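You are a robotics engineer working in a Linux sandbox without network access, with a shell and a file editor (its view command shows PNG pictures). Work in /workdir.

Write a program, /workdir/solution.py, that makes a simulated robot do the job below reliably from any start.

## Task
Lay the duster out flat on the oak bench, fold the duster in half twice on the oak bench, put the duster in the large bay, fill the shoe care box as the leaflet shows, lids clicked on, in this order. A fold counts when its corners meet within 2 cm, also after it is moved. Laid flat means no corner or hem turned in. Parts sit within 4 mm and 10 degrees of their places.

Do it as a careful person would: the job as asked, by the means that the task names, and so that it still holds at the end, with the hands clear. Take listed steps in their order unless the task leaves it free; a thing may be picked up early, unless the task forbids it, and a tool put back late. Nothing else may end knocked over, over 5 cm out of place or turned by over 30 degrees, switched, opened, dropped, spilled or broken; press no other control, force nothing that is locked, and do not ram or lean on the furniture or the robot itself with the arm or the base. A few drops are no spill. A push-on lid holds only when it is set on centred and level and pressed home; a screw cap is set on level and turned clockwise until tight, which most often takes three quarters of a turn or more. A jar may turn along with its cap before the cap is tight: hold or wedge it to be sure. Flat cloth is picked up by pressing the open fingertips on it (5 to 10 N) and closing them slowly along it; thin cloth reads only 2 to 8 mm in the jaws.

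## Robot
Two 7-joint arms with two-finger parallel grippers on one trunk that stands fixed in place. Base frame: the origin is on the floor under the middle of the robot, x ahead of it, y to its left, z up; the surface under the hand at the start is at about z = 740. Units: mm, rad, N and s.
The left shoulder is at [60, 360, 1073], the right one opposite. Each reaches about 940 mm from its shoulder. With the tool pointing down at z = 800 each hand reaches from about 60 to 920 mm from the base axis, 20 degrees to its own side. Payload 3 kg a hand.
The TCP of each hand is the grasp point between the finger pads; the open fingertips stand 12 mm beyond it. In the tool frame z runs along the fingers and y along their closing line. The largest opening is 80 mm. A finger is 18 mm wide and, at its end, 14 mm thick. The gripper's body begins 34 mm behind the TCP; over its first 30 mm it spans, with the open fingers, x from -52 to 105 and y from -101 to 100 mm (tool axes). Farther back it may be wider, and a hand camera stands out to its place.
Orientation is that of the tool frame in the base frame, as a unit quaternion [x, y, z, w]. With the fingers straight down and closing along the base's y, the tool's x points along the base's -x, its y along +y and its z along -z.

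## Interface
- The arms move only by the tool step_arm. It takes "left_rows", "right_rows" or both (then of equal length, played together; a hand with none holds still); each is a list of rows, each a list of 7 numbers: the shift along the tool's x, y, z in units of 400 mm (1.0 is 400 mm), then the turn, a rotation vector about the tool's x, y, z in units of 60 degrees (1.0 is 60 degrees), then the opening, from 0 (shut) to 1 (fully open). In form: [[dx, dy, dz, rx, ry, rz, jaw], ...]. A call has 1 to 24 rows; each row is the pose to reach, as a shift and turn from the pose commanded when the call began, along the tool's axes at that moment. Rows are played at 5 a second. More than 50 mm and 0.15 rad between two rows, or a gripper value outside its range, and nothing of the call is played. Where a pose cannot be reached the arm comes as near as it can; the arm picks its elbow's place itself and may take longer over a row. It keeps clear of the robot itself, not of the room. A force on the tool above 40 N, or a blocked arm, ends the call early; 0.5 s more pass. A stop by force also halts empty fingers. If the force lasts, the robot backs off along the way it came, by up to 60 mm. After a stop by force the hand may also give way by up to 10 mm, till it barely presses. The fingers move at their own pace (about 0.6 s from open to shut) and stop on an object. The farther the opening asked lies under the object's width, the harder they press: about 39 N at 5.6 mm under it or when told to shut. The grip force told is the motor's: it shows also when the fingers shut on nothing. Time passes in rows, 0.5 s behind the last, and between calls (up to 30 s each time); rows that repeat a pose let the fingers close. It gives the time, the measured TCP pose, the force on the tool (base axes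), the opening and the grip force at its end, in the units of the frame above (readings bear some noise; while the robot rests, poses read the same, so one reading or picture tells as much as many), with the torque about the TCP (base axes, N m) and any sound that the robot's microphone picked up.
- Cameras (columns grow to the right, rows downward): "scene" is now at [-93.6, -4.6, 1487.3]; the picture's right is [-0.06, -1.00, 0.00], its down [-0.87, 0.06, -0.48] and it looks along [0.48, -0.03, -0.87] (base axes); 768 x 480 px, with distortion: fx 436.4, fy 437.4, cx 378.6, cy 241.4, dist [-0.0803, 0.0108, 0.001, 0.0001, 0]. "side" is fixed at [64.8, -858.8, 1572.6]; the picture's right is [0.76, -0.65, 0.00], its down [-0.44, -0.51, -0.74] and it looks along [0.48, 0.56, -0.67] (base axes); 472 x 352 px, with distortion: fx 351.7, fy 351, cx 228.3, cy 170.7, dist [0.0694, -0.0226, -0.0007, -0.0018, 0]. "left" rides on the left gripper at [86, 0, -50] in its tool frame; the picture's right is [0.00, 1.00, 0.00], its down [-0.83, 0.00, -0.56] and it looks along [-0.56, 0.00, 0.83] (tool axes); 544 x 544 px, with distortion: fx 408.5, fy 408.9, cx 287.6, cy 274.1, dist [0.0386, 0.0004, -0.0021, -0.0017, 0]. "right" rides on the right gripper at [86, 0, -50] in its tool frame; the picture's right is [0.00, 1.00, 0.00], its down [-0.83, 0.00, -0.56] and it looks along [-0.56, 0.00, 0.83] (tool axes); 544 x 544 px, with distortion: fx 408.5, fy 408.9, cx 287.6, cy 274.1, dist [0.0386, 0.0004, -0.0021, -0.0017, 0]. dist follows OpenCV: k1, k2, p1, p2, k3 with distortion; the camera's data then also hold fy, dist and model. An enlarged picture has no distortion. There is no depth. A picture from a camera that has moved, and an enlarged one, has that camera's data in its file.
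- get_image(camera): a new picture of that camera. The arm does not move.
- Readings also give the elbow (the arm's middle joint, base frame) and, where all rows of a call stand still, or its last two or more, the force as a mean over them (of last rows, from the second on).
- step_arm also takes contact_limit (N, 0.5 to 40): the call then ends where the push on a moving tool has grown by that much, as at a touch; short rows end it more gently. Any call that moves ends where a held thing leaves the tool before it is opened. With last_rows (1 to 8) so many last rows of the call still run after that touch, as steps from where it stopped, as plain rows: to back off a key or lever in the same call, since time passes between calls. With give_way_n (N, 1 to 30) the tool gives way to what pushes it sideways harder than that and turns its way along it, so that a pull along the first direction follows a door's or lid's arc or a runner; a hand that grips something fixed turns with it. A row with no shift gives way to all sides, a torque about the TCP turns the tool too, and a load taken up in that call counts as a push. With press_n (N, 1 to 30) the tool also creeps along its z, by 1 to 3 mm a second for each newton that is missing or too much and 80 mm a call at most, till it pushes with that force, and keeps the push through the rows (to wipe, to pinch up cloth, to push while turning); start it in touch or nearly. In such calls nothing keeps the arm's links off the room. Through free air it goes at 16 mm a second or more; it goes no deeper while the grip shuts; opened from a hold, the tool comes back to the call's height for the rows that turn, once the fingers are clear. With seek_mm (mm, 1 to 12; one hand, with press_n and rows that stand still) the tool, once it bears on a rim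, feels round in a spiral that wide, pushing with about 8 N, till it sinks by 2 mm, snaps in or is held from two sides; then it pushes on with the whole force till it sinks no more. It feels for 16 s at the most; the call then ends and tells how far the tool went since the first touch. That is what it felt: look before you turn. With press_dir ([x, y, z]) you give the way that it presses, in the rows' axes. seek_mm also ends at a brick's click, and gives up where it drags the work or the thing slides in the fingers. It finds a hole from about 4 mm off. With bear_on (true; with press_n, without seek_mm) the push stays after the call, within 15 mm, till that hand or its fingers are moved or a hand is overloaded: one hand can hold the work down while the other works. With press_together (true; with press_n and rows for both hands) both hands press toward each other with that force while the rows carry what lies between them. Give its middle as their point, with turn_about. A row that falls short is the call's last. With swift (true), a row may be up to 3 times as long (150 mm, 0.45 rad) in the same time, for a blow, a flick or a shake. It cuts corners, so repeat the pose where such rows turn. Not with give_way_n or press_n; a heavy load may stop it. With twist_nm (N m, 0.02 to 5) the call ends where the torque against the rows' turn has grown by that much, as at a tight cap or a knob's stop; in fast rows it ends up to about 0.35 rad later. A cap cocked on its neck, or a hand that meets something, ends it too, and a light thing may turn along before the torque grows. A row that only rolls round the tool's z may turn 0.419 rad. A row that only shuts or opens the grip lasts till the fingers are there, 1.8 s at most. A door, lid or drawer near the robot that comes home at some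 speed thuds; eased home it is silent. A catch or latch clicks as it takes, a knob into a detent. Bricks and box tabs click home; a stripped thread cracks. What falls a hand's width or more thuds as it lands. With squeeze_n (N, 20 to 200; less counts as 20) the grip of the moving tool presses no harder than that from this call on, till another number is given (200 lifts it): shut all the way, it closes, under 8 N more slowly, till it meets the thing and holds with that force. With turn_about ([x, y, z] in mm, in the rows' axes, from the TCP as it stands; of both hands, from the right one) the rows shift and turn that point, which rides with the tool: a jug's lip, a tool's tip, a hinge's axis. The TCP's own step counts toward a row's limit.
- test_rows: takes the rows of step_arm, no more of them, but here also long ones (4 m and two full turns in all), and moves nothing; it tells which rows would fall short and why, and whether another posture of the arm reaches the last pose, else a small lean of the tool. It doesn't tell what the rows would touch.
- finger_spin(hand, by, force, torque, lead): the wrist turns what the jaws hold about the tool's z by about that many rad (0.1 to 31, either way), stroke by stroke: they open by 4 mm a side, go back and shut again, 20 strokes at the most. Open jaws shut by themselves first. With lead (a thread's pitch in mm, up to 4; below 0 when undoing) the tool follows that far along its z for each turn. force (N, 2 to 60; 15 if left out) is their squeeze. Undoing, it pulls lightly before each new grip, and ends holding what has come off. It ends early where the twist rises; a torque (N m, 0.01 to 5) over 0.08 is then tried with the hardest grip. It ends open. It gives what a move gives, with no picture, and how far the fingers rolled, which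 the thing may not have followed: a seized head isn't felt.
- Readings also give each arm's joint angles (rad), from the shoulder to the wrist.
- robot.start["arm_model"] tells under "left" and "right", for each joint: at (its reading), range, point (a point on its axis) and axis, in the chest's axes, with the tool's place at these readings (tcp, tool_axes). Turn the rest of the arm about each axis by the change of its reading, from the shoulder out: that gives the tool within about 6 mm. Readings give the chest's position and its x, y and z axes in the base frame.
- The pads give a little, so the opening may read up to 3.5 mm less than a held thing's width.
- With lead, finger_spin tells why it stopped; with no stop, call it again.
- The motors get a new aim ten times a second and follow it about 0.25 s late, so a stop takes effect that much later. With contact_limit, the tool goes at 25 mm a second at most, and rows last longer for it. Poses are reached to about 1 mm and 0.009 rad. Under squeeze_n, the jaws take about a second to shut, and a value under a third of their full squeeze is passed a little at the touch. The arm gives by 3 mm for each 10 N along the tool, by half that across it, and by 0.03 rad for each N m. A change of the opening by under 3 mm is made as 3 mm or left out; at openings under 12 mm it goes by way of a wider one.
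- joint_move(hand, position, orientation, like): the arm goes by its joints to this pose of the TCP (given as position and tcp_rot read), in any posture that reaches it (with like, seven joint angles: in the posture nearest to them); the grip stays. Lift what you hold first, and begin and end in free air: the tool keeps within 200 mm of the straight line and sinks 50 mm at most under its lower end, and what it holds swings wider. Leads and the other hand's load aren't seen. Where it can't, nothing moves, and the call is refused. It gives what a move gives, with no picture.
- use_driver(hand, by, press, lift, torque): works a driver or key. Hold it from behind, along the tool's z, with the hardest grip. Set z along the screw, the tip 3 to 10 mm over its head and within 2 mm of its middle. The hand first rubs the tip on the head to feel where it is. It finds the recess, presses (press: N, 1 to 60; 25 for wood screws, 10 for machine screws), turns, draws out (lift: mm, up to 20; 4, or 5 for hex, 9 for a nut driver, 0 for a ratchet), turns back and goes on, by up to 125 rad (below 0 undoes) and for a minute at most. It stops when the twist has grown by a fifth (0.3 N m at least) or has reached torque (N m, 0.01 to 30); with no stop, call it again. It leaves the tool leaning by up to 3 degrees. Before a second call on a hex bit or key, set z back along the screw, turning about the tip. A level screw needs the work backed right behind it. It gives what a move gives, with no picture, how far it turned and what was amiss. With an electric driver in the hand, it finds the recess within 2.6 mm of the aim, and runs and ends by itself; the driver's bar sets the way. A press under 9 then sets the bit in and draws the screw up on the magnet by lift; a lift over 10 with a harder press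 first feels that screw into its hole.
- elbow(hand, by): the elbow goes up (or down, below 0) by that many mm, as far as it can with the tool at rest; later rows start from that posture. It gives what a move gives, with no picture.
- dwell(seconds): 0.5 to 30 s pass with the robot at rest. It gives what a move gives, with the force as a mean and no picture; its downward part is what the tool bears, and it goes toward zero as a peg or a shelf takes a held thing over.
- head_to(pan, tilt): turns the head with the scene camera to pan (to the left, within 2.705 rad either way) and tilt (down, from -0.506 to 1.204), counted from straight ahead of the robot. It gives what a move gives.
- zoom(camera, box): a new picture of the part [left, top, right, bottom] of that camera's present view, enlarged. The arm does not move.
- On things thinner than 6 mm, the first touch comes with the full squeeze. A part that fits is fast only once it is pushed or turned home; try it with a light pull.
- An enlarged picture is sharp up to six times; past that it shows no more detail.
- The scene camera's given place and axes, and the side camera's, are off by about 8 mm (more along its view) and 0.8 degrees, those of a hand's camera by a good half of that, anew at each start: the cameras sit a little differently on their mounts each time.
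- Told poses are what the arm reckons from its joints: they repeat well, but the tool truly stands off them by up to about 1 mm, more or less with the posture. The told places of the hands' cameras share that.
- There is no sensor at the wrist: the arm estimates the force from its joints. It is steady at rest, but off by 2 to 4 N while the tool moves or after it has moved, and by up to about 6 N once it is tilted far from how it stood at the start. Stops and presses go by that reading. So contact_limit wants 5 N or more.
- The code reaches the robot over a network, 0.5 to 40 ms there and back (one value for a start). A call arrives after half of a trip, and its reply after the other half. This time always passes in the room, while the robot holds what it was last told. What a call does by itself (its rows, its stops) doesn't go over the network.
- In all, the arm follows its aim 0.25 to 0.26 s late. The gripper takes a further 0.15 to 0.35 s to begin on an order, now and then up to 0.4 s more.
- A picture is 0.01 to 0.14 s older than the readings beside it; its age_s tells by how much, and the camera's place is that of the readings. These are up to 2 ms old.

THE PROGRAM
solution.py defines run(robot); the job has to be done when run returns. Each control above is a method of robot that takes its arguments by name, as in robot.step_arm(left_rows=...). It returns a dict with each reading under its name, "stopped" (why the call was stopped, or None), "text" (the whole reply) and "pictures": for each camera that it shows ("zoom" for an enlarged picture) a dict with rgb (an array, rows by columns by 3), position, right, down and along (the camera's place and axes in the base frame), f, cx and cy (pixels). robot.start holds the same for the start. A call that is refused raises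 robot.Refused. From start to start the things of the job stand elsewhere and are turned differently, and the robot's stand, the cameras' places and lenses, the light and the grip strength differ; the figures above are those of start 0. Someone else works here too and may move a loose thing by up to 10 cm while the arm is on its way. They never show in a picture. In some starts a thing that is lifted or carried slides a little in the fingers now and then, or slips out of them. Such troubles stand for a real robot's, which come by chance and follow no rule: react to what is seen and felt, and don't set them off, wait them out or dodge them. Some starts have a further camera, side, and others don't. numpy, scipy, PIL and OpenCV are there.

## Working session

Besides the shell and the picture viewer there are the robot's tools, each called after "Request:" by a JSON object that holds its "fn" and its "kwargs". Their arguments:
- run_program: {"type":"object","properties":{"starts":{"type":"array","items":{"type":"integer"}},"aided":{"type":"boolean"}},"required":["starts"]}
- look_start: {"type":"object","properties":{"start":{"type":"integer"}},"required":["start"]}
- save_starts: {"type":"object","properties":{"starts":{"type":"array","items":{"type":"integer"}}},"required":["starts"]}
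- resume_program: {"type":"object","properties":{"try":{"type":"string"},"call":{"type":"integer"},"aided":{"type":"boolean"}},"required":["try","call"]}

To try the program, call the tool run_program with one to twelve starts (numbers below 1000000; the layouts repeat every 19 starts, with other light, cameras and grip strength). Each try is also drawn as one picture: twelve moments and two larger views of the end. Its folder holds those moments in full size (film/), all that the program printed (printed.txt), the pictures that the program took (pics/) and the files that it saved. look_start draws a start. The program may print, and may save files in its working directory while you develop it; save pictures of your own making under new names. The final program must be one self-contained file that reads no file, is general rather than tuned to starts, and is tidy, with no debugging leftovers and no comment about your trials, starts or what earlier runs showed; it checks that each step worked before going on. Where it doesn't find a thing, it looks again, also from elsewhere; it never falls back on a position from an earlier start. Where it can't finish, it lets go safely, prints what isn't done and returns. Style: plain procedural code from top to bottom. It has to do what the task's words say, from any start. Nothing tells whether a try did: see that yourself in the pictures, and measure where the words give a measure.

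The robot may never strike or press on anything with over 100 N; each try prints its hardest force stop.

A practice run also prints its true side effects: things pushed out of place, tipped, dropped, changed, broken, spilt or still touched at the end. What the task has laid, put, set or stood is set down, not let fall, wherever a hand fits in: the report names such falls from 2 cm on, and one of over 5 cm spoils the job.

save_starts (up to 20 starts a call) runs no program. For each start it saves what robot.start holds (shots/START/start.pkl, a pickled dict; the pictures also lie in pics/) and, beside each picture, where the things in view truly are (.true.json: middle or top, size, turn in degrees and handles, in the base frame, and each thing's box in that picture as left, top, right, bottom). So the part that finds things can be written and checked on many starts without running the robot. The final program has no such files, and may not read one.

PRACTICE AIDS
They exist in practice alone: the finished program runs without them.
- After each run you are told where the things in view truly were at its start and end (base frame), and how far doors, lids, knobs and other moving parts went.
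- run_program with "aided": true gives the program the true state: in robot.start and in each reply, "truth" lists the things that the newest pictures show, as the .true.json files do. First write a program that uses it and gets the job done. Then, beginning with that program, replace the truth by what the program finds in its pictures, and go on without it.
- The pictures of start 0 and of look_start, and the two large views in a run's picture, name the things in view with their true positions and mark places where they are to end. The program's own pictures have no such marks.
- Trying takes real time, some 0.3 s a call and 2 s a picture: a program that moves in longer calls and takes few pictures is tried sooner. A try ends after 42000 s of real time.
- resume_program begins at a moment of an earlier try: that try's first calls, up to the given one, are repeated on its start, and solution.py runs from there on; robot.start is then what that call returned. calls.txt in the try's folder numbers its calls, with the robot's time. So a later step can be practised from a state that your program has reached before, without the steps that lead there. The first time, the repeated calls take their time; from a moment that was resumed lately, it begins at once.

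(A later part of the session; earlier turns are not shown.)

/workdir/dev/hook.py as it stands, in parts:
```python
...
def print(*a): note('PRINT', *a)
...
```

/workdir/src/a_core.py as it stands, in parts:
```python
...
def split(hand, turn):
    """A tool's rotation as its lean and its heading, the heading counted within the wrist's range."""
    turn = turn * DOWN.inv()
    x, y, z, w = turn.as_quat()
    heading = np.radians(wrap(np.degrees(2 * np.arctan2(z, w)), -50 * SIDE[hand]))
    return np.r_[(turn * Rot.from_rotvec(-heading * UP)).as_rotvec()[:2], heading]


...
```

```bash
cd /workdir; cat > tmp/g2.py <<'E'
import re, glob, sys, json, numpy as np
for r in sys.argv[1:]:
  for i, d in enumerate(sorted(glob.glob('/workdir/runs/%s_start*' % r))):
    t = open(d + '/log.txt').read()
    ev = []
    for l in t.split('\n'):
        m = re.search(r'FOLD1 (L\S* R\[[^]]*\])', l)
        if m:
            if ev and ev[-1].startswith('L'): ev.pop()
            ev.append(m.group(1))
        m = re.search(r'(bay )?SPREAD (\d+)/\d+(\[\[.*?\]\])', l)
        if m:
            e = ('bay' if m.group(1) else 'S') + m.group(2) + ' ' + str(np.array(json.loads(m.group(3)))[:, :2].tolist()).replace(' ', '')[1:-1]
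            if not m.group(1): e += ' y' + l.rstrip(']').split(',')[-1]
            if not (ev and ev[-1][0] == e[0]): ev.append(e)
        m = re.search(r'(hang2?|single) \[(T.*)\]', l)
        if m and '-v' in sys.argv: ev.append(m.group(1) + ' ' + m.group(2))
        m = re.search(r'pinched \[\[right,\S*,([\d.]+)\]\]|regrip ([\d.]+)', l)
        if m and ev: ev.append('p' + (m.group(1) or 'r' + m.group(2)))
        if 'PRINT' in l or 'trouble' in l or 'Traceback' in l: ev.append(l.split(' ', 1)[-1][:70])
    print(d[-3:], i, ' | '.join(ev)[:400])
E
python3 tmp/g2.py 069 -v
```

```text
494 0 L[4,9,13] R[0,-2,1] | hang T[-11,-5,46],3[0,-19,46],2[9,-2,44],B[17,-12,54] | single T[65,17,-71],3[79,6,-73],2[86,22,-75],B[92,14,-70] | S12 [-1,4],[1,4],[6,10] y169 | p3.3 | bay9 [2,5],[0,5],[3,9]
495 1 L[4,11,13] R[0,2,2] | hang T[-20,17,46],3[-10,-8,42],2[5,-9,40],B[18,-17,51] | single T[44,52,-42],3[50,21,-51],2[57,10,-53],B[67,6,-48] | S42 [-6,28],[-1,-14],[2,-12] y165 | p2.3 | bay36 [-4,24],[-19,-10],[-1,-4]
496 2 L[5,13,13] R[1,3,4] | hang T[-12,-7,42],3[8,-23,45],2[17,-6,30],B[32,-16,45] | pr4.0 | hang2 T[-7,-42,51],3[18,-64,64],2[21,-34,34],B[28,-45,52] | S38 [4,36],[15,15],[28,25] y194 | p2.9 | bay31 [5,17],[7,20],[12,29]
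497 3 L[0,9,12] R[-4,-2,1] | hang T[-8,-14,44],3[12,-14,30],2[18,-10,33],B[26,-25,47] | single T[38,1,-57],3[53,6,-72],2[55,11,-72],B[59,3,-67] | S19 [-14,-8],[-3,-1],[1,4] y170 | p3.6 | bay8 [-3,-1],[0,0],[1,4]
498 4 L[0,9,12] R[-2,1,1] | hang T[-17,-6,50],3[6,-8,32],2[26,-20,47],B[37,-22,54] | single T[55,10,-56],3[70,16,-73],2[68,9,-66],B[79,6,-62] | S16 [-15,-7],[-8,-8],[-6,-8] y175 | p3.5 | bay8 [-6,-2],[-5,-6],[-4,-6]
499 5 L[4,10,12] R[-2,-1,1] | hang T[-5,-16,45],3[11,-27,44],2[17,-18,42],B[26,-26,50] | pr6.8 | hang2 T[-3,-36,49],3[3,-56,52],2[7,-54,54],B[13,-60,62] | S7 [-4,4],[1,-1],[2,2] y201 | p4.0 | bay6 [-2,3],[1,0],[1,2]
500 6 L[0,7,12] R[1,-3,0] | hang T[1,-8,42],3[15,-20,38],2[31,-13,39],B[37,-21,48] | single T[66,2,-70],3[81,-4,-76],2[86,6,-76],B[92,-2,-70] | S9 [-3,2],[-4,1],[2,7] y168 | p1.4 | p0.00 | p0.00 | p2.7 | bay53 [1,4],[-42,-24],[1,6]
501 7 L[-3,6,12] R[-7,2,0] | PRINT Stopped something is in the way of the fingers
503 8 L[6,10,13] R[-1,-3,0] | hang T[-6,-12,43],3[7,-22,43],2[15,-16,42],B[24,-24,50] | pr6.9 | hang2 T[-10,-33,49],3[-2,-50,49],2[5,-50,52],B[10,-55,58] | S7 [-4,4],[-1,-1],[2,2] y197 | p5.2 | bay6 [-2,4],[-1,-1],[1,2]
505 9 L[1,6,11] R[-4,1,1] | hang T[-18,-11,49],3[-2,-13,33],2[10,-4,41],B[20,-17,52] | single T[63,6,-70],3[79,8,-87],2[83,19,-80],B[87,6,-71] | S22 [-17,-6],[-14,-3],[-3,10] y159 | p4.9 | bay26 [-15,-3],[-21,-7],[-2,10]
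506 10 L[4,10,12] R[3,-2,0] | hang T[-5,-14,46],3[9,-29,50],2[13,-23,47],B[12,-43,77] | single T[62,12,-67],3[78,-1,-66],2[80,7,-71],B[84,-9,-53] | S21 [2,7],[-7,-8],[8,5] y175 | p3.8 | bay47 [2,7],[-36,-22],[1,2]
509 11 L[3,13,14] R[1,-1,1] | hang T[-37,-9,47],3[-20,-24,42],2[-12,-17,40],B[-1,-20,43] | pr7.0 | hang2 T[-18,-29,44],3[-6,-53,44],2[-1,-49,43],B[7,-53,48] | S41 [-10,32],[-3,-9],[-2,-6] y204 | p3.9 | bay19 [-1,14],[-1,-5],[-1,-4]
```

```bash
cd /workdir; python3 tmp/g2.py 061 062 -v | cut -c1-330; grep -h "FOLD1\|pinched\|hang" runs/061_start343/log.txt | cut -c1-200; awk '/^def fold\(/,/^def packet_seen/' dev/d_work_061.py.txt | cut -c1-200; awk '/^def turn_strip/,/^def fold\(/' dev/d_work_061.py.txt | cut -c1-200
```

```text
342 0 L[-4,-5,1] R[1,-8,2] | PRINT Stopped the first fold is not even
343 1 L[17,5,1] R[-1,1,5] | PRINT Stopped the first fold is not even
344 2 L[10,0,2] R[13,3,2] | hang T[20,-16,54],3[22,-14,36],2[11,-6,39],B[3,-13,41] | S18 [-17,-4],[-14,4],[-9,12] y180 | p3.4 | bay21 [-21,0],[-6,-3],[-3,3]
345 3 L[7,-4,1] R[10,0,3] | hang T[10,-11,63],3[7,-12,50],2[6,4,32],B[-4,-8,42] | S32 [-6,0],[4,8],[18,20] y175 | p2.2 | p2.0 | p2.2 | bay32 [-12,0],[0,7],[15,17]
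346 4 L[6,-1,2] R[8,0,3] | PRINT Stopped the first fold has come apart
347 5 L[1,9,1] R[6,-1,3] | hang T[29,-31,63],3[16,-36,45],2[5,-26,49],B[0,-33,47] | S16 [-9,1],[-15,0],[-15,5] y187 | p1.8 | p2.1 | p2.1 | bay24 [-23,-1],[-18,-2],[-20,3]
348 6 L[6,1,2] R[9,1,4] | hang T[19,-23,69],3[11,-31,52],2[-2,-23,51],B[-9,-21,46] | S17 [-10,-1],[-10,13],[-12,4] y185 | p2.0 | p3.3 | bay20 [-20,-1],[-4,8],[-14,5]
349 7 L[7,-1,1] R[8,2,1] | hang T[31,-9,69],3[36,-10,48],2[21,-10,48],B[13,-8,44] | S15 [-15,-4],[-9,-2],[-6,2] y172 | p1.8 | p2.9 | bay20 [-16,-5],[4,-2],[0,3]
351 8 L[8,-8,0] R[14,-4,7] | hang T[20,-12,63],3[17,4,42],2[10,-8,44],B[5,-24,44] | S37 [-15,-14],[-18,-32],[-11,-8] y180 | p1.9 | p2.2 | p3.3 | bay34 [-24,-13],[-3,-33],[-2,-6]
353 9 L[5,5,2] R[7,4,1] | hang T[15,-14,55],3[13,2,32],2[-3,-11,45],B[-5,-8,43] | S24 [-16,-14],[-17,-11],[-17,-16] y177 | p2.7 | bay20 [-11,-16],[-6,-12],[-8,-14]
354 10 L[-5,15,1] R[-3,-5,8] | PRINT Stopped the first fold has come apart
357 11 PRINT Stopped a hand ran into something
361 0 PRINT Stopped the duster does not lie flat
362 1 L[-1,10,2] R[2,2,1] | p3.7 | hang T[11,-54,48],3[2,-60,46],2[-2,-52,19],B[-13,-49,34] | S25 [0,7],[5,8],[24,7] y176 | p0.00 | p0.00 | p3.1 | bay45 [-15,-1],[15,5],[29,6]
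363 2 L[-1,11,2] R[3,-11,8] | hang T[22,-28,56],3[24,-23,36],2[11,6,37],B[9,-36,60] | S52 [-18,-8],[-29,-14],[-3,31] y181 | p1.9 | bay53 [-22,-11],[-26,-25],[-2,22]
364 3 L[-2,15,2] R[-2,-3,7] | hang T[23,-2,48],3[18,-19,43],2[6,-13,40],B[-3,-26,54] | S32 [0,16],[-25,-4],[-1,10] y178 | p1.9 | bay34 [-22,9],[-29,-6],[2,8]
365 4 L[6,-3,1] R[7,-10,6] | hang T[25,-27,69],3[31,-14,49],2[23,-8,43],B[13,-29,42] | S31 [-15,-16],[-9,-24],[-1,6] y179 | p0.00 | p3.0 | bay29 [-8,-15],[-2,-24],[1,5]
366 5 L[9,-12,0] R[10,-1,5] | p3.5 | hang T[19,-49,42],3[32,-33,8],2[8,-48,40],B[-2,-42,34] | S48 [-34,-22],[-41,-24],[-41,-19] y180 | PRINT Stopped the duster does not lie folded in four
367 6 L[12,-5,0] R[20,0,3] | hang T[19,-14,72],3[20,-8,52],2[16,-1,56],B[7,-16,53] | S23 [-17,-9],[-11,-6],[-11,13] y169 | p3.0 | bay27 [-16,-9],[2,-7],[1,12]
368 7 L[7,2,2] R[9,-1,4] | hang T[27,-21,68],3[30,-17,44],2[20,-15,43],B[15,-27,47] | S23 [-20,-9],[-12,-13],[-2,5] y179 | p0.00 | p0.00 | p3.8 | bay39 [-33,-10],[2,-2],[1,7]
370 8 L[13,-24,-2] R[18,0,3] | hang T[20,-22,66],3[32,-2,43],2[18,-3,42],B[8,-21,38] | S38 [-22,-30],[-6,-27],[-2,1] y179 | p0.00 | p0.00 | p1.9 | bay46 [-36,-27],[-7,-29],[-1,0]
372 9 PRINT Stopped the duster's middle could not be picked up
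373 10 L[-7,-1,1] R[-6,-29,1] | hang T[24,-4,59],3[23,-3,54],2[18,15,28],B[18,-33,59] | S64 [1,-3],[-17,-30],[20,22] y179 | PRINT Stopped the duster does not lie folded in four
376 11 L[16,-21,-3] R[7,-11,6] | hang T[-2,-27,57],3[-2,-9,38],2[-11,-5,39],B[-17,-9,24] | S33 [-12,-25],[8,0],[-2,4] y182 | p1.8 | bay40 [-31,-24],[5,-15],[0,1]
34|48 pinched [[left,[592.9,-217.3,755.6],2.0]]
43|59 pinched [[right,[543.7,-222.5,754.0],2.5]]
66|101 pinched [[left,[525.3,19.5,762.6],11.3],[right,[530.5,-233.6,763.6],4.1]]
69|105 hang [2[10,-20,50],B[15,-18,49]]
77|117 FOLD1 L[17,5,1] R[-1,1,5][741,749] [[133,297,136,298],17,-1]
77|117 FOLD1 L[17,5,1] R[-1,1,5][741,749] [[130,293,133,295],17,-1]
def fold(shape, pitch, trail):
    """Lifts the duster by its middle, so that its halves hang together, and draws them over the bench's edge onto it."""
    note('M', pitch, trail, 'true-est', (np.mean(true_things('duster')[0]['own_corners'], 0) - shape.middle)[0])
    way, half = shape.yaw, shape.sides[1::2].mean() / 2 - 21
    touch_down({hand: (shape.middle + half * unit(way + 90 * SIDE[hand]), facing(way - 90 * SIDE[hand], pitch))
                for hand in HANDS}, 80, 21)

    # The fingers raise a tall pleat while they press, and shut on it only when they are off the bench.
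    stay(HANDS, 6, press_n=7)
    play({hand: [(position(hand), now.turn[hand], jaw) for jaw in (80, 13)] for hand in HANDS}, press_n=7, squeeze_n=60)
    note_hand('right', 'closed1')
    go({hand: [(at(position(hand), BENCH + 26), None, max(13, opening(hand)))] for hand in HANDS})
    stay(HANDS, 2, 0, squeeze_n=60)
    note_hand('right', 'closed2')
    if not pinched(HANDS):
        raise Stuck("the duster's middle could not be picked up")
    x, y, _ = (position('left') + position('right')) / 2

    def held_at(x, y, z, way=0.0, least=0):
        return {hand: (p, drawn_back(p, facing(way - 90 * SIDE[hand], pitch), least), None)
                for hand in HANDS for p in [at([x, y, 0] + half * unit(way + 90 * SIDE[hand]), BENCH + z)]}

    lane = max(y, -75) if pitch else y
    carry(together(held_at(x, y, 90, way), held_at(x, y, 175, way), held_at(now.edge - 28, lane, 175, 0, trail)), 25)
    note_hand('right', 'hang'); note([opening(hand) for hand in HANDS])
    way = ((-28, 95), (0, 78), (60, 65), (185, 45), (220, 28))
    carry(together(*(held_at(now.edge + x, lane, z, 0, trail) for x, z in way)), 18)
    note_hand('right', 'landed2')
    let_fall(HANDS, 36)
    go({hand: [(position(hand) + [0, 30 * SIDE[hand], 40], None, 80)] for hand in HANDS})
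    park(*HANDS)
    now.duster = np.array([now.edge + 175, lane, BENCH])


def fold_twice(flat):
    """Folds the duster, turns it and folds it again; gives its outline."""
    fold(flat, 0, 15)
    strip = folded_as(DUSTER / 2, DUSTER, 4)
    if strip is None:
        raise Stuck('the first fold is not even')
    fold(turn_strip(strip), 10, (0, 8)[variant() % 2])
    return packet_seen(180)


def packet_seen(yaw):
def turn_strip(strip):
    """Turns the strip so that it points away from the robot, with its fold on the left."""
    off = strip.yaw - 90
    for _ in range(4):
        slide_duster(strip, work_place() - [125, 0, 0], off + 90, -off)
        strip = folded_as(DUSTER, DUSTER / 2 - 2, 4)
        if strip is None:
            raise Stuck('the first fold has come apart')
        off = strip.yaw
        if abs(off) < 8 and apart(strip.middle, work_place() - [125, 0, 0]) < 40:
            break
    return strip


def fold(shape, pitch, trail):
```

```bash
cd /workdir; cat dev/pics.py | head -30; cat tmp/f3.py; ls runs/069_start495/my_* | sed 's/.*my_//' | tr '\n' ' '; grep -n "F open\|guess\|corner\|pin \|FOLD1" runs/069_start49[579]/log.txt | cut -c10-170
```

```text
# usage: pics.py px cols run_start:name,name ...   (names like 045l; a bare letter or * pattern is globbed)
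exec(open('/workdir/dev/off.py').read())
W, cols = int(sys.argv[1]), int(sys.argv[2]); ims = []
for arg in sys.argv[3:]:
    d, names = arg.split(':'); run, k = d.split('_'); fs = sorted(glob.glob(f'runs/{run}_start{k}/my_*.pkl'))
    sel = []
    for n in names.split(','):
        if '~' in n: a, b = n.split('~'); sel += fs[int(a or 0):int(b) if b else None]
        else: sel.append(fs[int(n)] if int(n) < len(fs) else None)
    for f in sel:
        if f is None: ims.append(np.zeros((W, W, 3), np.uint8)); continue
        p = load(f); t = things(p, 'duster') if p.get('truth') else []; im = p['rgb'][:, :, ::-1].copy()
        if im.shape[0] != im.shape[1]:
            if t:
                uv = project(p, np.array(t[0]['own_corners'] + t[0]['corners'])); (x0, y0), (x1, y1) = uv.min(0), uv.max(0)
                s = int(max(x1 - x0, y1 - y0) + 60); im = cv2.getRectSubPix(im, (s, s), (float(x0 + x1) / 2, float(y0 + y1) / 2))
            else: im = im[:, 144:624]
        im = cv2.resize(im, (W, W), interpolation=cv2.INTER_AREA if im.shape[0] > W else cv2.INTER_CUBIC)
        cv2.putText(im, f'{k}:{fs.index(f)}:{f[-8:-4]}', (3, 14), 0, 0.5, (255, 255, 0), 1, cv2.LINE_AA); ims.append(im)
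mont('tmp/m.png', ims, cols, W)
import sys, re, glob, pickle, numpy as np, cv2
sys.path.insert(0, 'dev')
from off import *
out = []
for a in sys.argv[1:]:
    d = glob.glob('runs/06[3-9]_start' + a)[0]
    t = open(d + '/log.txt').read()
    n = re.findall(r'(\d+)\|\d+ FOLD1', t)[0]
    k = pickle.load(open(glob.glob(d + '/my_%03ds.pkl' % int(n))[0], 'rb'))
    c = np.array([x for x in k['truth'] if x['name'] == 'duster'][0]['own_corners'], float)
    m = c.mean(0)
    pts = plane(m[0] - 175, m[0] + 35, m[1] - 175, m[1] + 175, 743, 0.6)
    uv = project(k, pts).astype(np.float32)
    im = cv2.remap(k['rgb'], uv[..., 0], uv[..., 1], cv2.INTER_CUBIC)
    im = np.ascontiguousarray(im)
    cv2.putText(im, a, (5, 20), 0, 0.7, (0, 0, 0), 2)
    out.append(cv2.resize(im, (out[0].shape[1], out[0].shape[0])) if out else im)
rows = [np.hstack(out[i:i + 2]) for i in range(0, len(out), 2)]
cv2.imwrite('tmp/m.png', np.vstack(rows)[..., ::-1])
029s.pkl 032l.pkl 038s.pkl 041r.pkl 058s.pkl 060l.pkl 061r.pkl 067l.pkl 068r.pkl 072l.pkl 073r.pkl 087s.pkl 097s.pkl 106s.pkl 115r.pkl 118r.pkl 126s.pkl 135s.pkl 137r.pkl 144r.pkl 146b.pkl 152s.pkl start495/log.txt:16:32|50 corner tip [0.94,145.9,131.2,-174.0] [1.3,133.1] [604.3,-226.0,757.2] true-est [c0[0,-1,0]]
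start495/log.txt:18:41|61 corner tip [1.2,110.0,60.9,159.4] [1.7,109.8] [560.6,-244.3,742.6] true-est [c3[1,1,-2]]
start495/log.txt:22:60|94 corner left [388.9,41.5,742.0] true-est [c1[1,0,-1]]
start495/log.txt:23:61|94 corner right [386.7,-249.8,742.0] true-est [c2[1,-2,5]]
start495/log.txt:25:67|103 corner left [667.2,50.9,742.0] true-est [c0[-1,-1,-1]]
start495/log.txt:26:67|103 guess left [-7.4,-2.7,0.00]
start495/log.txt:27:68|103 corner right [668.1,-237.8,742.0] true-est [c3[-1,0,-1]]
start495/log.txt:28:68|103 guess right [-1.9,-7.3,0.00]
start495/log.txt:29:72|108 F open left top [14,14,18] bottom [36,12,1]
start495/log.txt:30:73|108 F open right top [31,-8,4] bottom [33,-10,1]
start495/log.txt:31:76|112 pin right 755.8 9.2
start495/log.txt:32:81|121 pin left 755.7 8.9
start495/log.txt:33:87|128 FOLD1 L[-12,3,13] R[-2,0,2][741,741] [[146,290,148,295],3,0]
start495/log.txt:36:97|146 FOLD1 L[3,11,13] R[0,2,2][741,741] [[292,147,301,149],9,1]
start495/log.txt:38:106|159 FOLD1 L[4,11,13] R[0,2,2][741,741] [[289,148,304,147],10,0]
start497/log.txt:15:31|43 corner tip [2.2,145.4,128.7,-173.6] [1.4,133.2] [603.0,-123.2,758.3] true-est [c0[1,-4,-1]]
start497/log.txt:17:40|54 corner tip [0.71,105.9,56.5,153.4] [1.7,106.8] [536.1,-138.6,742.0] true-est [c3[0,0,-1]]
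start497/log.txt:21:59|86 corner left [385.0,144.1,742.0] true-est [c1[3,-1,-1]]
start497/log.txt:22:60|86 corner right [387.0,-147.5,742.0] true-est [c2[0,-4,6]]
start497/log.txt:24:66|95 corner left [661.2,148.5,742.0] true-est [c0[2,-3,-1]]
start497/log.txt:25:66|95 guess left [-3.2,3.0,0.00]
start497/log.txt:26:67|95 corner right [661.5,-142.4,742.0] true-est [c3[-2,0,0]]
start497/log.txt:27:67|95 guess right [3.3,0.10,0.00]
start497/log.txt:28:71|98 F open left top [16,10,17] bottom [34,9,1]
start497/log.txt:29:72|98 F open right top [30,-16,2] bottom [28,-14,1]
start497/log.txt:30:75|102 pin right 755.1 7.3
start497/log.txt:31:80|109 pin left 755.4 7.7
start497/log.txt:32:86|115 FOLD1 L[-9,1,12] R[3,-3,1][741,741] [[149,293,150,296],9,0]
start497/log.txt:34:95|132 FOLD1 L[0,9,12] R[-4,-2,1][741,741] [[293,147,301,149],7,0]
start499/log.txt:15:31|44 corner tip [2.6,147.2,130.4,-172.2] [1.3,135.3] [551.6,-23.8,758.5] true-est [c0[2,-3,-1]]
start499/log.txt:17:40|56 corner tip [0.86,108.0,58.9,155.8] [1.7,108.7] [492.9,-39.2,743.1] true-est [c3[0,-1,-2]]
start499/log.txt:21:59|87 corner left [333.9,178.3,742.0] true-est [c1[4,-2,-1]]
start499/log.txt:22:60|87 corner right [339.7,-113.7,742.0] true-est [c2[1,-4,6]]
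start499/log.txt:24:66|95 corner left [608.6,187.1,742.0] true-est [c0[2,-3,-1]]
start499/log.txt:25:66|95 guess left [-3.1,0.93,0.00]
start499/log.txt:26:67|95 corner right [616.2,-101.3,742.0] true-est [c3[1,-1,-1]]
start499/log.txt:27:67|95 guess right [2.8,-4.1,0.00]
start499/log.txt:28:71|99 F open left top [15,13,17] bottom [34,8,1]
start499/log.txt:29:72|99 F open right top [32,-16,2] bottom [30,-15,1]
start499/log.txt:30:75|103 pin right 755.6 8.8
start499/log.txt:31:80|111 pin left 755.5 7.5
start499/log.txt:32:86|118 FOLD1 L[-11,4,12] R[1,-1,1][741,741] [[148,294,151,292],6,1]
start499/log.txt:34:95|135 FOLD1 L[4,10,12] R[-2,-1,1][741,741] [[297,146,297,147],7,0]
```

```bash
cd /workdir; python3 dev/pics.py 400 4 069_495:7,9,12,14 069_497:7,9,12,13 069_499:7,9,12,13
```

```text
(no output)
```

View /workdir/tmp/m.png

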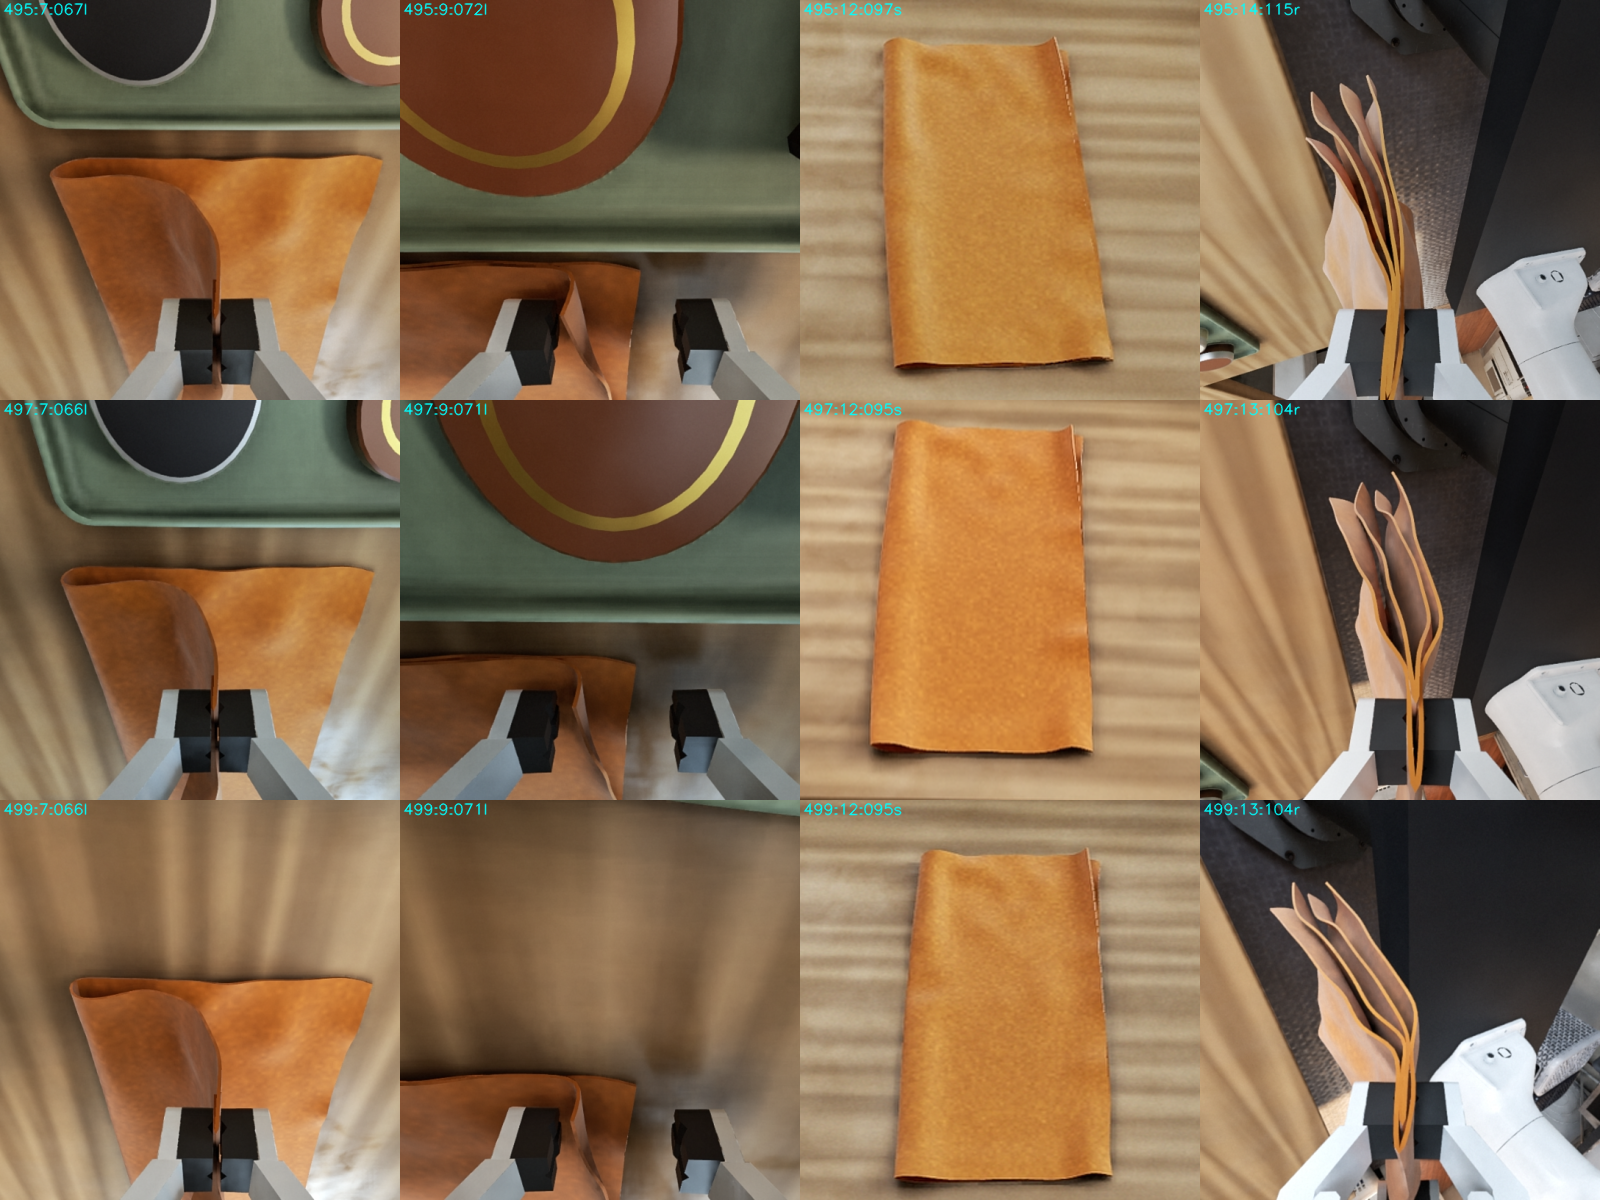

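```bash
cd /workdir; cat > tmp/g3.py <<'E'
import re, glob, sys, json, numpy as np
for r in sys.argv[1:]:
  for i, d in enumerate(sorted(glob.glob('/workdir/runs/%s_start*' % r))):
    t = open(d + '/log.txt').read()
    h = re.findall(r'hang \[(T\[[^]]*\]),(3\[[^]]*\]),(2\[[^]]*\]),(B\[[^]]*\])\]', t)
    if not h: continue
    T, c3, c2, B = (np.array(json.loads(x[1:])) for x in h[-1])
    f = re.findall(r'FOLD1 (L\S* R\[[^]]*\])', t); p = re.findall(r'pinched \[\[left,\S*?\],([\d.]+)\],\[right,\S*?\],([\d.]+)\]\]', t)
    m = re.findall(r' M (.*)', t); s = re.findall(r'\d SPREAD (\d+)/', t)
    print(r, d[-3:], i, f[-1], '| z3', c3[2], 'z2', c2[2], 'T-3', T[2] - c3[2], 'B-2', B[2] - c2[2], 'y', T[1], c3[1], c2[1], B[1], '|', p[-1], m[-1][:30] if m else '', 'S', s[0] if s else '')
E
python3 tmp/g3.py 053 055 056 058 059 | cut -c1-170; awk '/^def fold_middle/,/^def packet_seen/' dev/d_work_056.py.txt | cut -c1-170 | head -24
```

```text
053 209 0 L[1,-5,13] R[2,1,3] | z3 36 z2 20 T-3 0 B-2 16 y -17 -11 11 7 | ('5.0', '4.9') 80 False 6 true-est 0.23 S 30
053 210 1 L[-1,-3,14] R[10,-4,1] | z3 37 z2 32 T-3 -2 B-2 7 y -20 -17 -8 -9 | ('5.2', '4.0') 80 True 6 true-est -0.75 S 21
053 211 2 L[0,-7,12] R[5,-2,1] | z3 17 z2 17 T-3 10 B-2 20 y -16 -6 -10 -11 | ('6.5', '5.1') 56 True 6 true-est 0.56 S 32
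053 212 3 L[-3,-5,11] R[0,4,0] | z3 3 z2 1 T-3 29 B-2 25 y -22 43 80 11 | ('2.8', '4.2') 56 False 5 true-est 0.85 S 
053 214 5 L[-5,-7,12] R[1,5,0] | z3 8 z2 34 T-3 27 B-2 1 y -18 20 -19 -11 | ('3.8', '4.1') 68 True 4 true-est 1.2 S 58
053 215 6 L[-3,-7,12] R[1,0,1] | z3 25 z2 22 T-3 14 B-2 15 y -18 0 -6 -8 | ('4.2', '4.2') 80 False 6 true-est -1.5 S 40
053 216 7 L[-5,-9,12] R[0,6,0] | z3 33 z2 34 T-3 1 B-2 1 y -16 -4 -22 -8 | ('6.2', '2.9') 80 True 6 true-est 1.8 S 20
053 218 8 L[-3,-8,12] R[2,-1,3] | z3 17 z2 18 T-3 4 B-2 18 y 0 -1 -8 -10 | ('4.0', '4.8') 56 True 6 true-est 2.1 S 45
053 220 9 L[3,-2,8] R[10,-1,0] | z3 16 z2 19 T-3 12 B-2 18 y -23 -9 -14 -20 | ('9.5', '2.0') 56 False 5 true-est 0.74 S 38
053 221 10 L[-1,-6,12] R[3,4,0] | z3 42 z2 28 T-3 4 B-2 11 y -27 -17 -13 -7 | ('6.5', '4.2') 80 True 9 true-est 0.31 S 18
053 224 11 L[-3,-4,12] R[-1,5,0] | z3 20 z2 34 T-3 16 B-2 1 y -15 3 -20 -12 | ('4.2', '3.6') 68 True 4 true-est 0.90 S 25
055 247 0 L[-4,-7,11] R[3,3,0] | z3 23 z2 21 T-3 12 B-2 18 y -14 7 -15 -10 | ('4.5', '4.6') 0 7 true-est 0.52 S 40
055 248 1 L[-1,-5,12] R[-2,7,0] | z3 34 z2 35 T-3 3 B-2 5 y -24 -14 -22 -14 | ('4.6', '3.8') 1 7 true-est 3.1 S 14
055 249 2 L[-4,-6,11] R[1,0,1] | z3 32 z2 32 T-3 1 B-2 0 y -18 -15 -19 -9 | ('6.5', '5.9') 2 7 true-est 1.7 S 10
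055 250 3 L[6,-7,12] R[5,-4,5] | z3 33 z2 32 T-3 5 B-2 20 y -20 -14 -26 -20 | ('7.7', '6.6') 0 9 true-est 2.3 S 28
055 251 4 L[4,-3,13] R[5,1,1] | z3 29 z2 21 T-3 6 B-2 17 y -17 -1 -3 -4 | ('3.6', '3.4') 1 9 true-est -0.53 S 38
055 252 5 L[-4,-7,11] R[0,3,0] | z3 30 z2 34 T-3 4 B-2 2 y -20 -14 -19 -9 | ('5.3', '4.3') 2 9 true-est 2.3 S 17
055 254 7 L[-2,-6,13] R[1,3,1] | z3 27 z2 19 T-3 17 B-2 16 y -23 -4 -4 -8 | ('4.3', '5.2') 1 7 true-est -0.99 S 34
055 258 9 L[2,-7,12] R[2,1,3] | z3 34 z2 34 T-3 2 B-2 16 y -17 -13 -22 -16 | ('5.1', '3.1') 0 9 true-est 1.2 S 23
055 259 10 L[2,-2,13] R[3,6,0] | z3 35 z2 27 T-3 1 B-2 11 y -21 -14 -10 -8 | ('4.6', '4.1') 1 9 true-est 2.7 S 17
055 262 11 L[4,-2,13] R[7,-1,4] | z3 33 z2 33 T-3 3 B-2 15 y -21 -16 -21 -18 | ('4.8', '4.8') 2 9 true-est -0.50 S 29
056 266 0 L[-9,-10,12] R[-3,8,0] | z3 27 z2 44 T-3 11 B-2 -2 y -11 1 -20 -7 | ('4.1', '3.7') 24 30 true-est 3.8 S 33
056 267 1 L[3,-14,19] R[5,7,2] | z3 30 z2 32 T-3 2 B-2 14 y -22 -11 -21 -7 | ('6.3', '4.5') 13 18 true-est 3.9 S 40
056 268 2 L[-3,-10,12] R[-4,7,0] | z3 36 z2 38 T-3 8 B-2 5 y -24 -15 -23 -15 | ('5.0', '5.0') 13 28 true-est 1.8 S 30
056 269 3 L[-8,-8,12] R[-2,7,0] | z3 30 z2 35 T-3 14 B-2 6 y -25 -9 -22 -15 | ('3.7', '4.0') 24 30 true-est 2.9 S 31
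056 270 4 L[-6,-8,12] R[-2,6,0] | z3 25 z2 33 T-3 12 B-2 4 y -16 -3 -16 -4 | ('4.3', '3.9') 13 18 true-est 2.6 S 41
056 271 5 L[-7,-12,11] R[-2,4,0] | z3 31 z2 33 T-3 11 B-2 7 y -25 -12 -20 -12 | ('4.7', '4.0') 13 28 true-est 2.9 S 29
056 272 6 L[-10,-7,12] R[-9,19,0] | z3 32 z2 34 T-3 12 B-2 4 y -24 -3 -5 -3 | ('4.1', '3.0') 24 30 true-est -0.51 S 33
056 273 7 L[-6,-12,9] R[-4,4,4] | z3 31 z2 31 T-3 17 B-2 3 y -28 -14 -19 -11 | ('4.4', '4.0') 13 18 true-est -0.79 S 16
056 275 8 L[-3,-6,12] R[-2,7,0] | z3 17 z2 19 T-3 16 B-2 15 y -14 5 -6 -7 | ('3.0', '4.8') 13 28 true-est 3.0 S 40
056 277 9 L[-4,-4,12] R[-2,9,4] | z3 33 z2 32 T-3 6 B-2 2 y -16 -6 -15 -9 | ('5.1', '3.3') 24 30 true-est 1.1 S 12
056 278 10 L[-10,-10,11] R[-4,9,2] | z3 30 z2 34 T-3 16 B-2 2 y -26 -11 -23 -14 | ('5.9', '4.7') 13 18 true-est 1.6 S 15
056 281 11 L[-2,-7,12] R[2,4,0] | z3 37 z2 37 T-3 4 B-2 4 y -20 -10 -23 -11 | ('4.8', '4.4') 13 28 true-est 2.3 S 16
058 285 0 L[5,4,13] R[-1,-6,0] | z3 38 z2 39 T-3 11 B-2 0 y -18 -5 -21 -15 | ('3.1', '3.8') 0 true-est -0.63 S 21
058 286 1 L[7,8,11] R[2,-8,0] | z3 34 z2 35 T-3 12 B-2 5 y -24 -11 -20 -14 | ('3.9', '3.9') 20 true-est -1.9 S 15
058 287 2 L[9,9,12] R[3,-8,0] | z3 35 z2 45 T-3 8 B-2 -4 y -24 -12 -29 -15 | ('3.3', '4.0') 0 true-est -1.9 S 21
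058 288 3 L[5,10,12] R[2,-2,0] | z3 32 z2 32 T-3 28 B-2 4 y -29 -6 -14 -5 | ('3.9', '3.9') 20 true-est -0.46 S 25
058 289 4 L[9,6,13] R[3,-8,0] | z3 34 z2 43 T-3 14 B-2 -4 y -14 8 -24 -14 | ('3.5', '3.9') 0 true-est -0.91 S 40
058 290 5 L[3,2,-15] R[1,-10,-13] | z3 41 z2 47 T-3 -3 B-2 -8 y -16 -6 -18 -6 | ('3.5', '3.5') 20 true-est 1.0 S 21
058 291 6 L[0,3,12] R[-5,-5,0] | z3 38 z2 39 T-3 8 B-2 4 y -22 -9 -20 -15 | ('3.6', '4.8') 0 true-est -1.7 S 19
058 292 7 L[9,13,12] R[5,-5,2] | z3 45 z2 40 T-3 10 B-2 1 y -16 -4 -10 0 | ('3.3', '3.9') 20 true-est 0.22 S 17
058 294 8 L[7,16,10] R[6,1,6] | z3 39 z2 37 T-3 11 B-2 4 y -18 -17 -10 5 | ('3.1', '4.0') 0 true-est 3.2 S 28
058 296 9 L[8,11,11] R[7,-9,6] | z3 37 z2 37 T-3 19 B-2 3 y -31 -11 -19 -12 | ('4.0', '3.5') 20 true-est 6.1 S 23
058 297 10 L[4,4,12] R[0,-8,0] | z3 38 z2 40 T-3 8 B-2 -1 y -22 -9 -20 -11 | ('3.9', '5.0') 0 true-est -2.6 S 
058 300 11 L[8,11,12] R[6,-2,2] | z3 28 z2 42 T-3 16 B-2 2 y -24 -16 -15 -3 | ('3.1', '4.4') 20 true-est 0.96 S 23
059 304 0 L[-11,14,18] R[-12,3,0] | z3 51 z2 46 T-3 5 B-2 14 y -16 -8 -27 -10 | ('3.6', '5.9') 0 true-est 4.5 S 30
059 305 1 L[3,6,12] R[-2,-2,1] | z3 43 z2 44 T-3 2 B-2 -2 y -27 -23 -33 -22 | ('7.6', '4.8') 1 true-est 0.59 S 12
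059 306 2 L[-6,2,11] R[-9,2,0] | z3 27 z2 23 T-3 12 B-2 15 y -12 5 -24 -17 | ('10.4', '4.2') 2 true-est 1.7 S 34
059 307 3 L[8,10,11] R[2,-2,0] | z3 40 z2 40 T-3 20 B-2 4 y -29 -15 -20 -12 | ('3.8', '3.8') 0 true-est 0.25 S 15
059 308 4 L[-5,3,12] R[-2,-1,1] | z3 31 z2 30 T-3 23 B-2 17 y -32 -16 -20 -16 | ('3.5', '3.6') 1 true-est -1.2 S 28
059 309 5 L[2,5,12] R[0,-3,0] | z3 32 z2 30 T-3 18 B-2 16 y -32 -14 -18 -14 | ('3.4', '3.9') 2 true-est -0.98 S 24
059 310 6 L[-4,0,12] R[6,-21,0] | z3 54 z2 50 T-3 12 B-2 16 y -28 -8 -18 -20 | ('3.4', '4.4') 0 true-est -0.53 S 28
059 313 8 L[-1,4,11] R[-3,-3,1] | z3 29 z2 27 T-3 11 B-2 12 y -23 -13 -19 -17 | ('3.2', '3.8') 2 true-est 0.61 S 20
059 315 9 L[0,7,1] R[1,-1,2] | z3 45 z2 45 T-3 9 B-2 3 y -23 -13 -21 -17 | ('3.9', '5.1') 0 true-est -0.28 S 9
059 316 10 L[6,7,12] R[1,-2,0] | z3 32 z2 29 T-3 17 B-2 2 y 1 19 -19 -6 | ('7.0', '3.8') 1 true-est -0.37 S 36
059 319 11 L[6,12,13] R[1,0,2] | z3 25 z2 24 T-3 16 B-2 5 y -26 -10 -15 -8 | ('3.2', '4.0') 2 true-est 1.4 S 12
def fold_middle(strip):
    """Lifts the strip by its middle, so that its halves hang together, lays them down and gives the outline."""
    narrow, height = ((24, 30), (13, 18), (13, 28))[variant() % 3]
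    note('M', narrow, height, 'true-est', (np.mean(true_things('duster')[0]['own_corners'], 0) - strip.middle)[0])
    way, width = strip.yaw, strip.sides[1::2].mean()
    middle = strip.middle + (width / 2 - 72) * unit(way + 90)
    touch_down({hand: (middle + 52.5 * unit(way + 90 * SIDE[hand]), facing(way - 90 * SIDE[hand], 10)) for hand in HANDS}, 80, 21)
    stay(HANDS, 6, press_n=7)
    note('moments', [(now.reading[hand + '_moment'][1], force(hand)[2], np.degrees(rotation(hand).apply([0, 1, 0])[2])) for hand in HANDS])
    play({hand: [(position(hand), now.turn[hand], jaw) for jaw in (80, narrow)] for hand in HANDS}, press_n=7, squeeze_n=60)
    note_hand('left', 'closed1')
    go({hand: [(at(position(hand), BENCH + height), None, max(narrow, opening(hand)))] for hand in HANDS})
    stay(HANDS, 2, 0, squeeze_n=60)
    note_hand('left', 'closed2')
    if not pinched(HANDS):
        raise Stuck("the duster's middle could not be picked up")
    half = apart(position('left'), position('right')) / 2

    def held_at(middle, z, way=0.0):
        return {hand: (p, drawn_back(p, facing(way - 90 * SIDE[hand], 10)), None)
                for hand in HANDS for p in [at(middle + half * unit(way + 90 * SIDE[hand]), BENCH + z)]}

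    middle, top, ahead = (position('left') + position('right')) / 2, work_place() + [20, 0, 0], unit(0)
    carry(together(held_at(middle, 90, way), held_at(middle, 145 + height, way), *[held_at(top, 145 + height)] * 4), 25)
```

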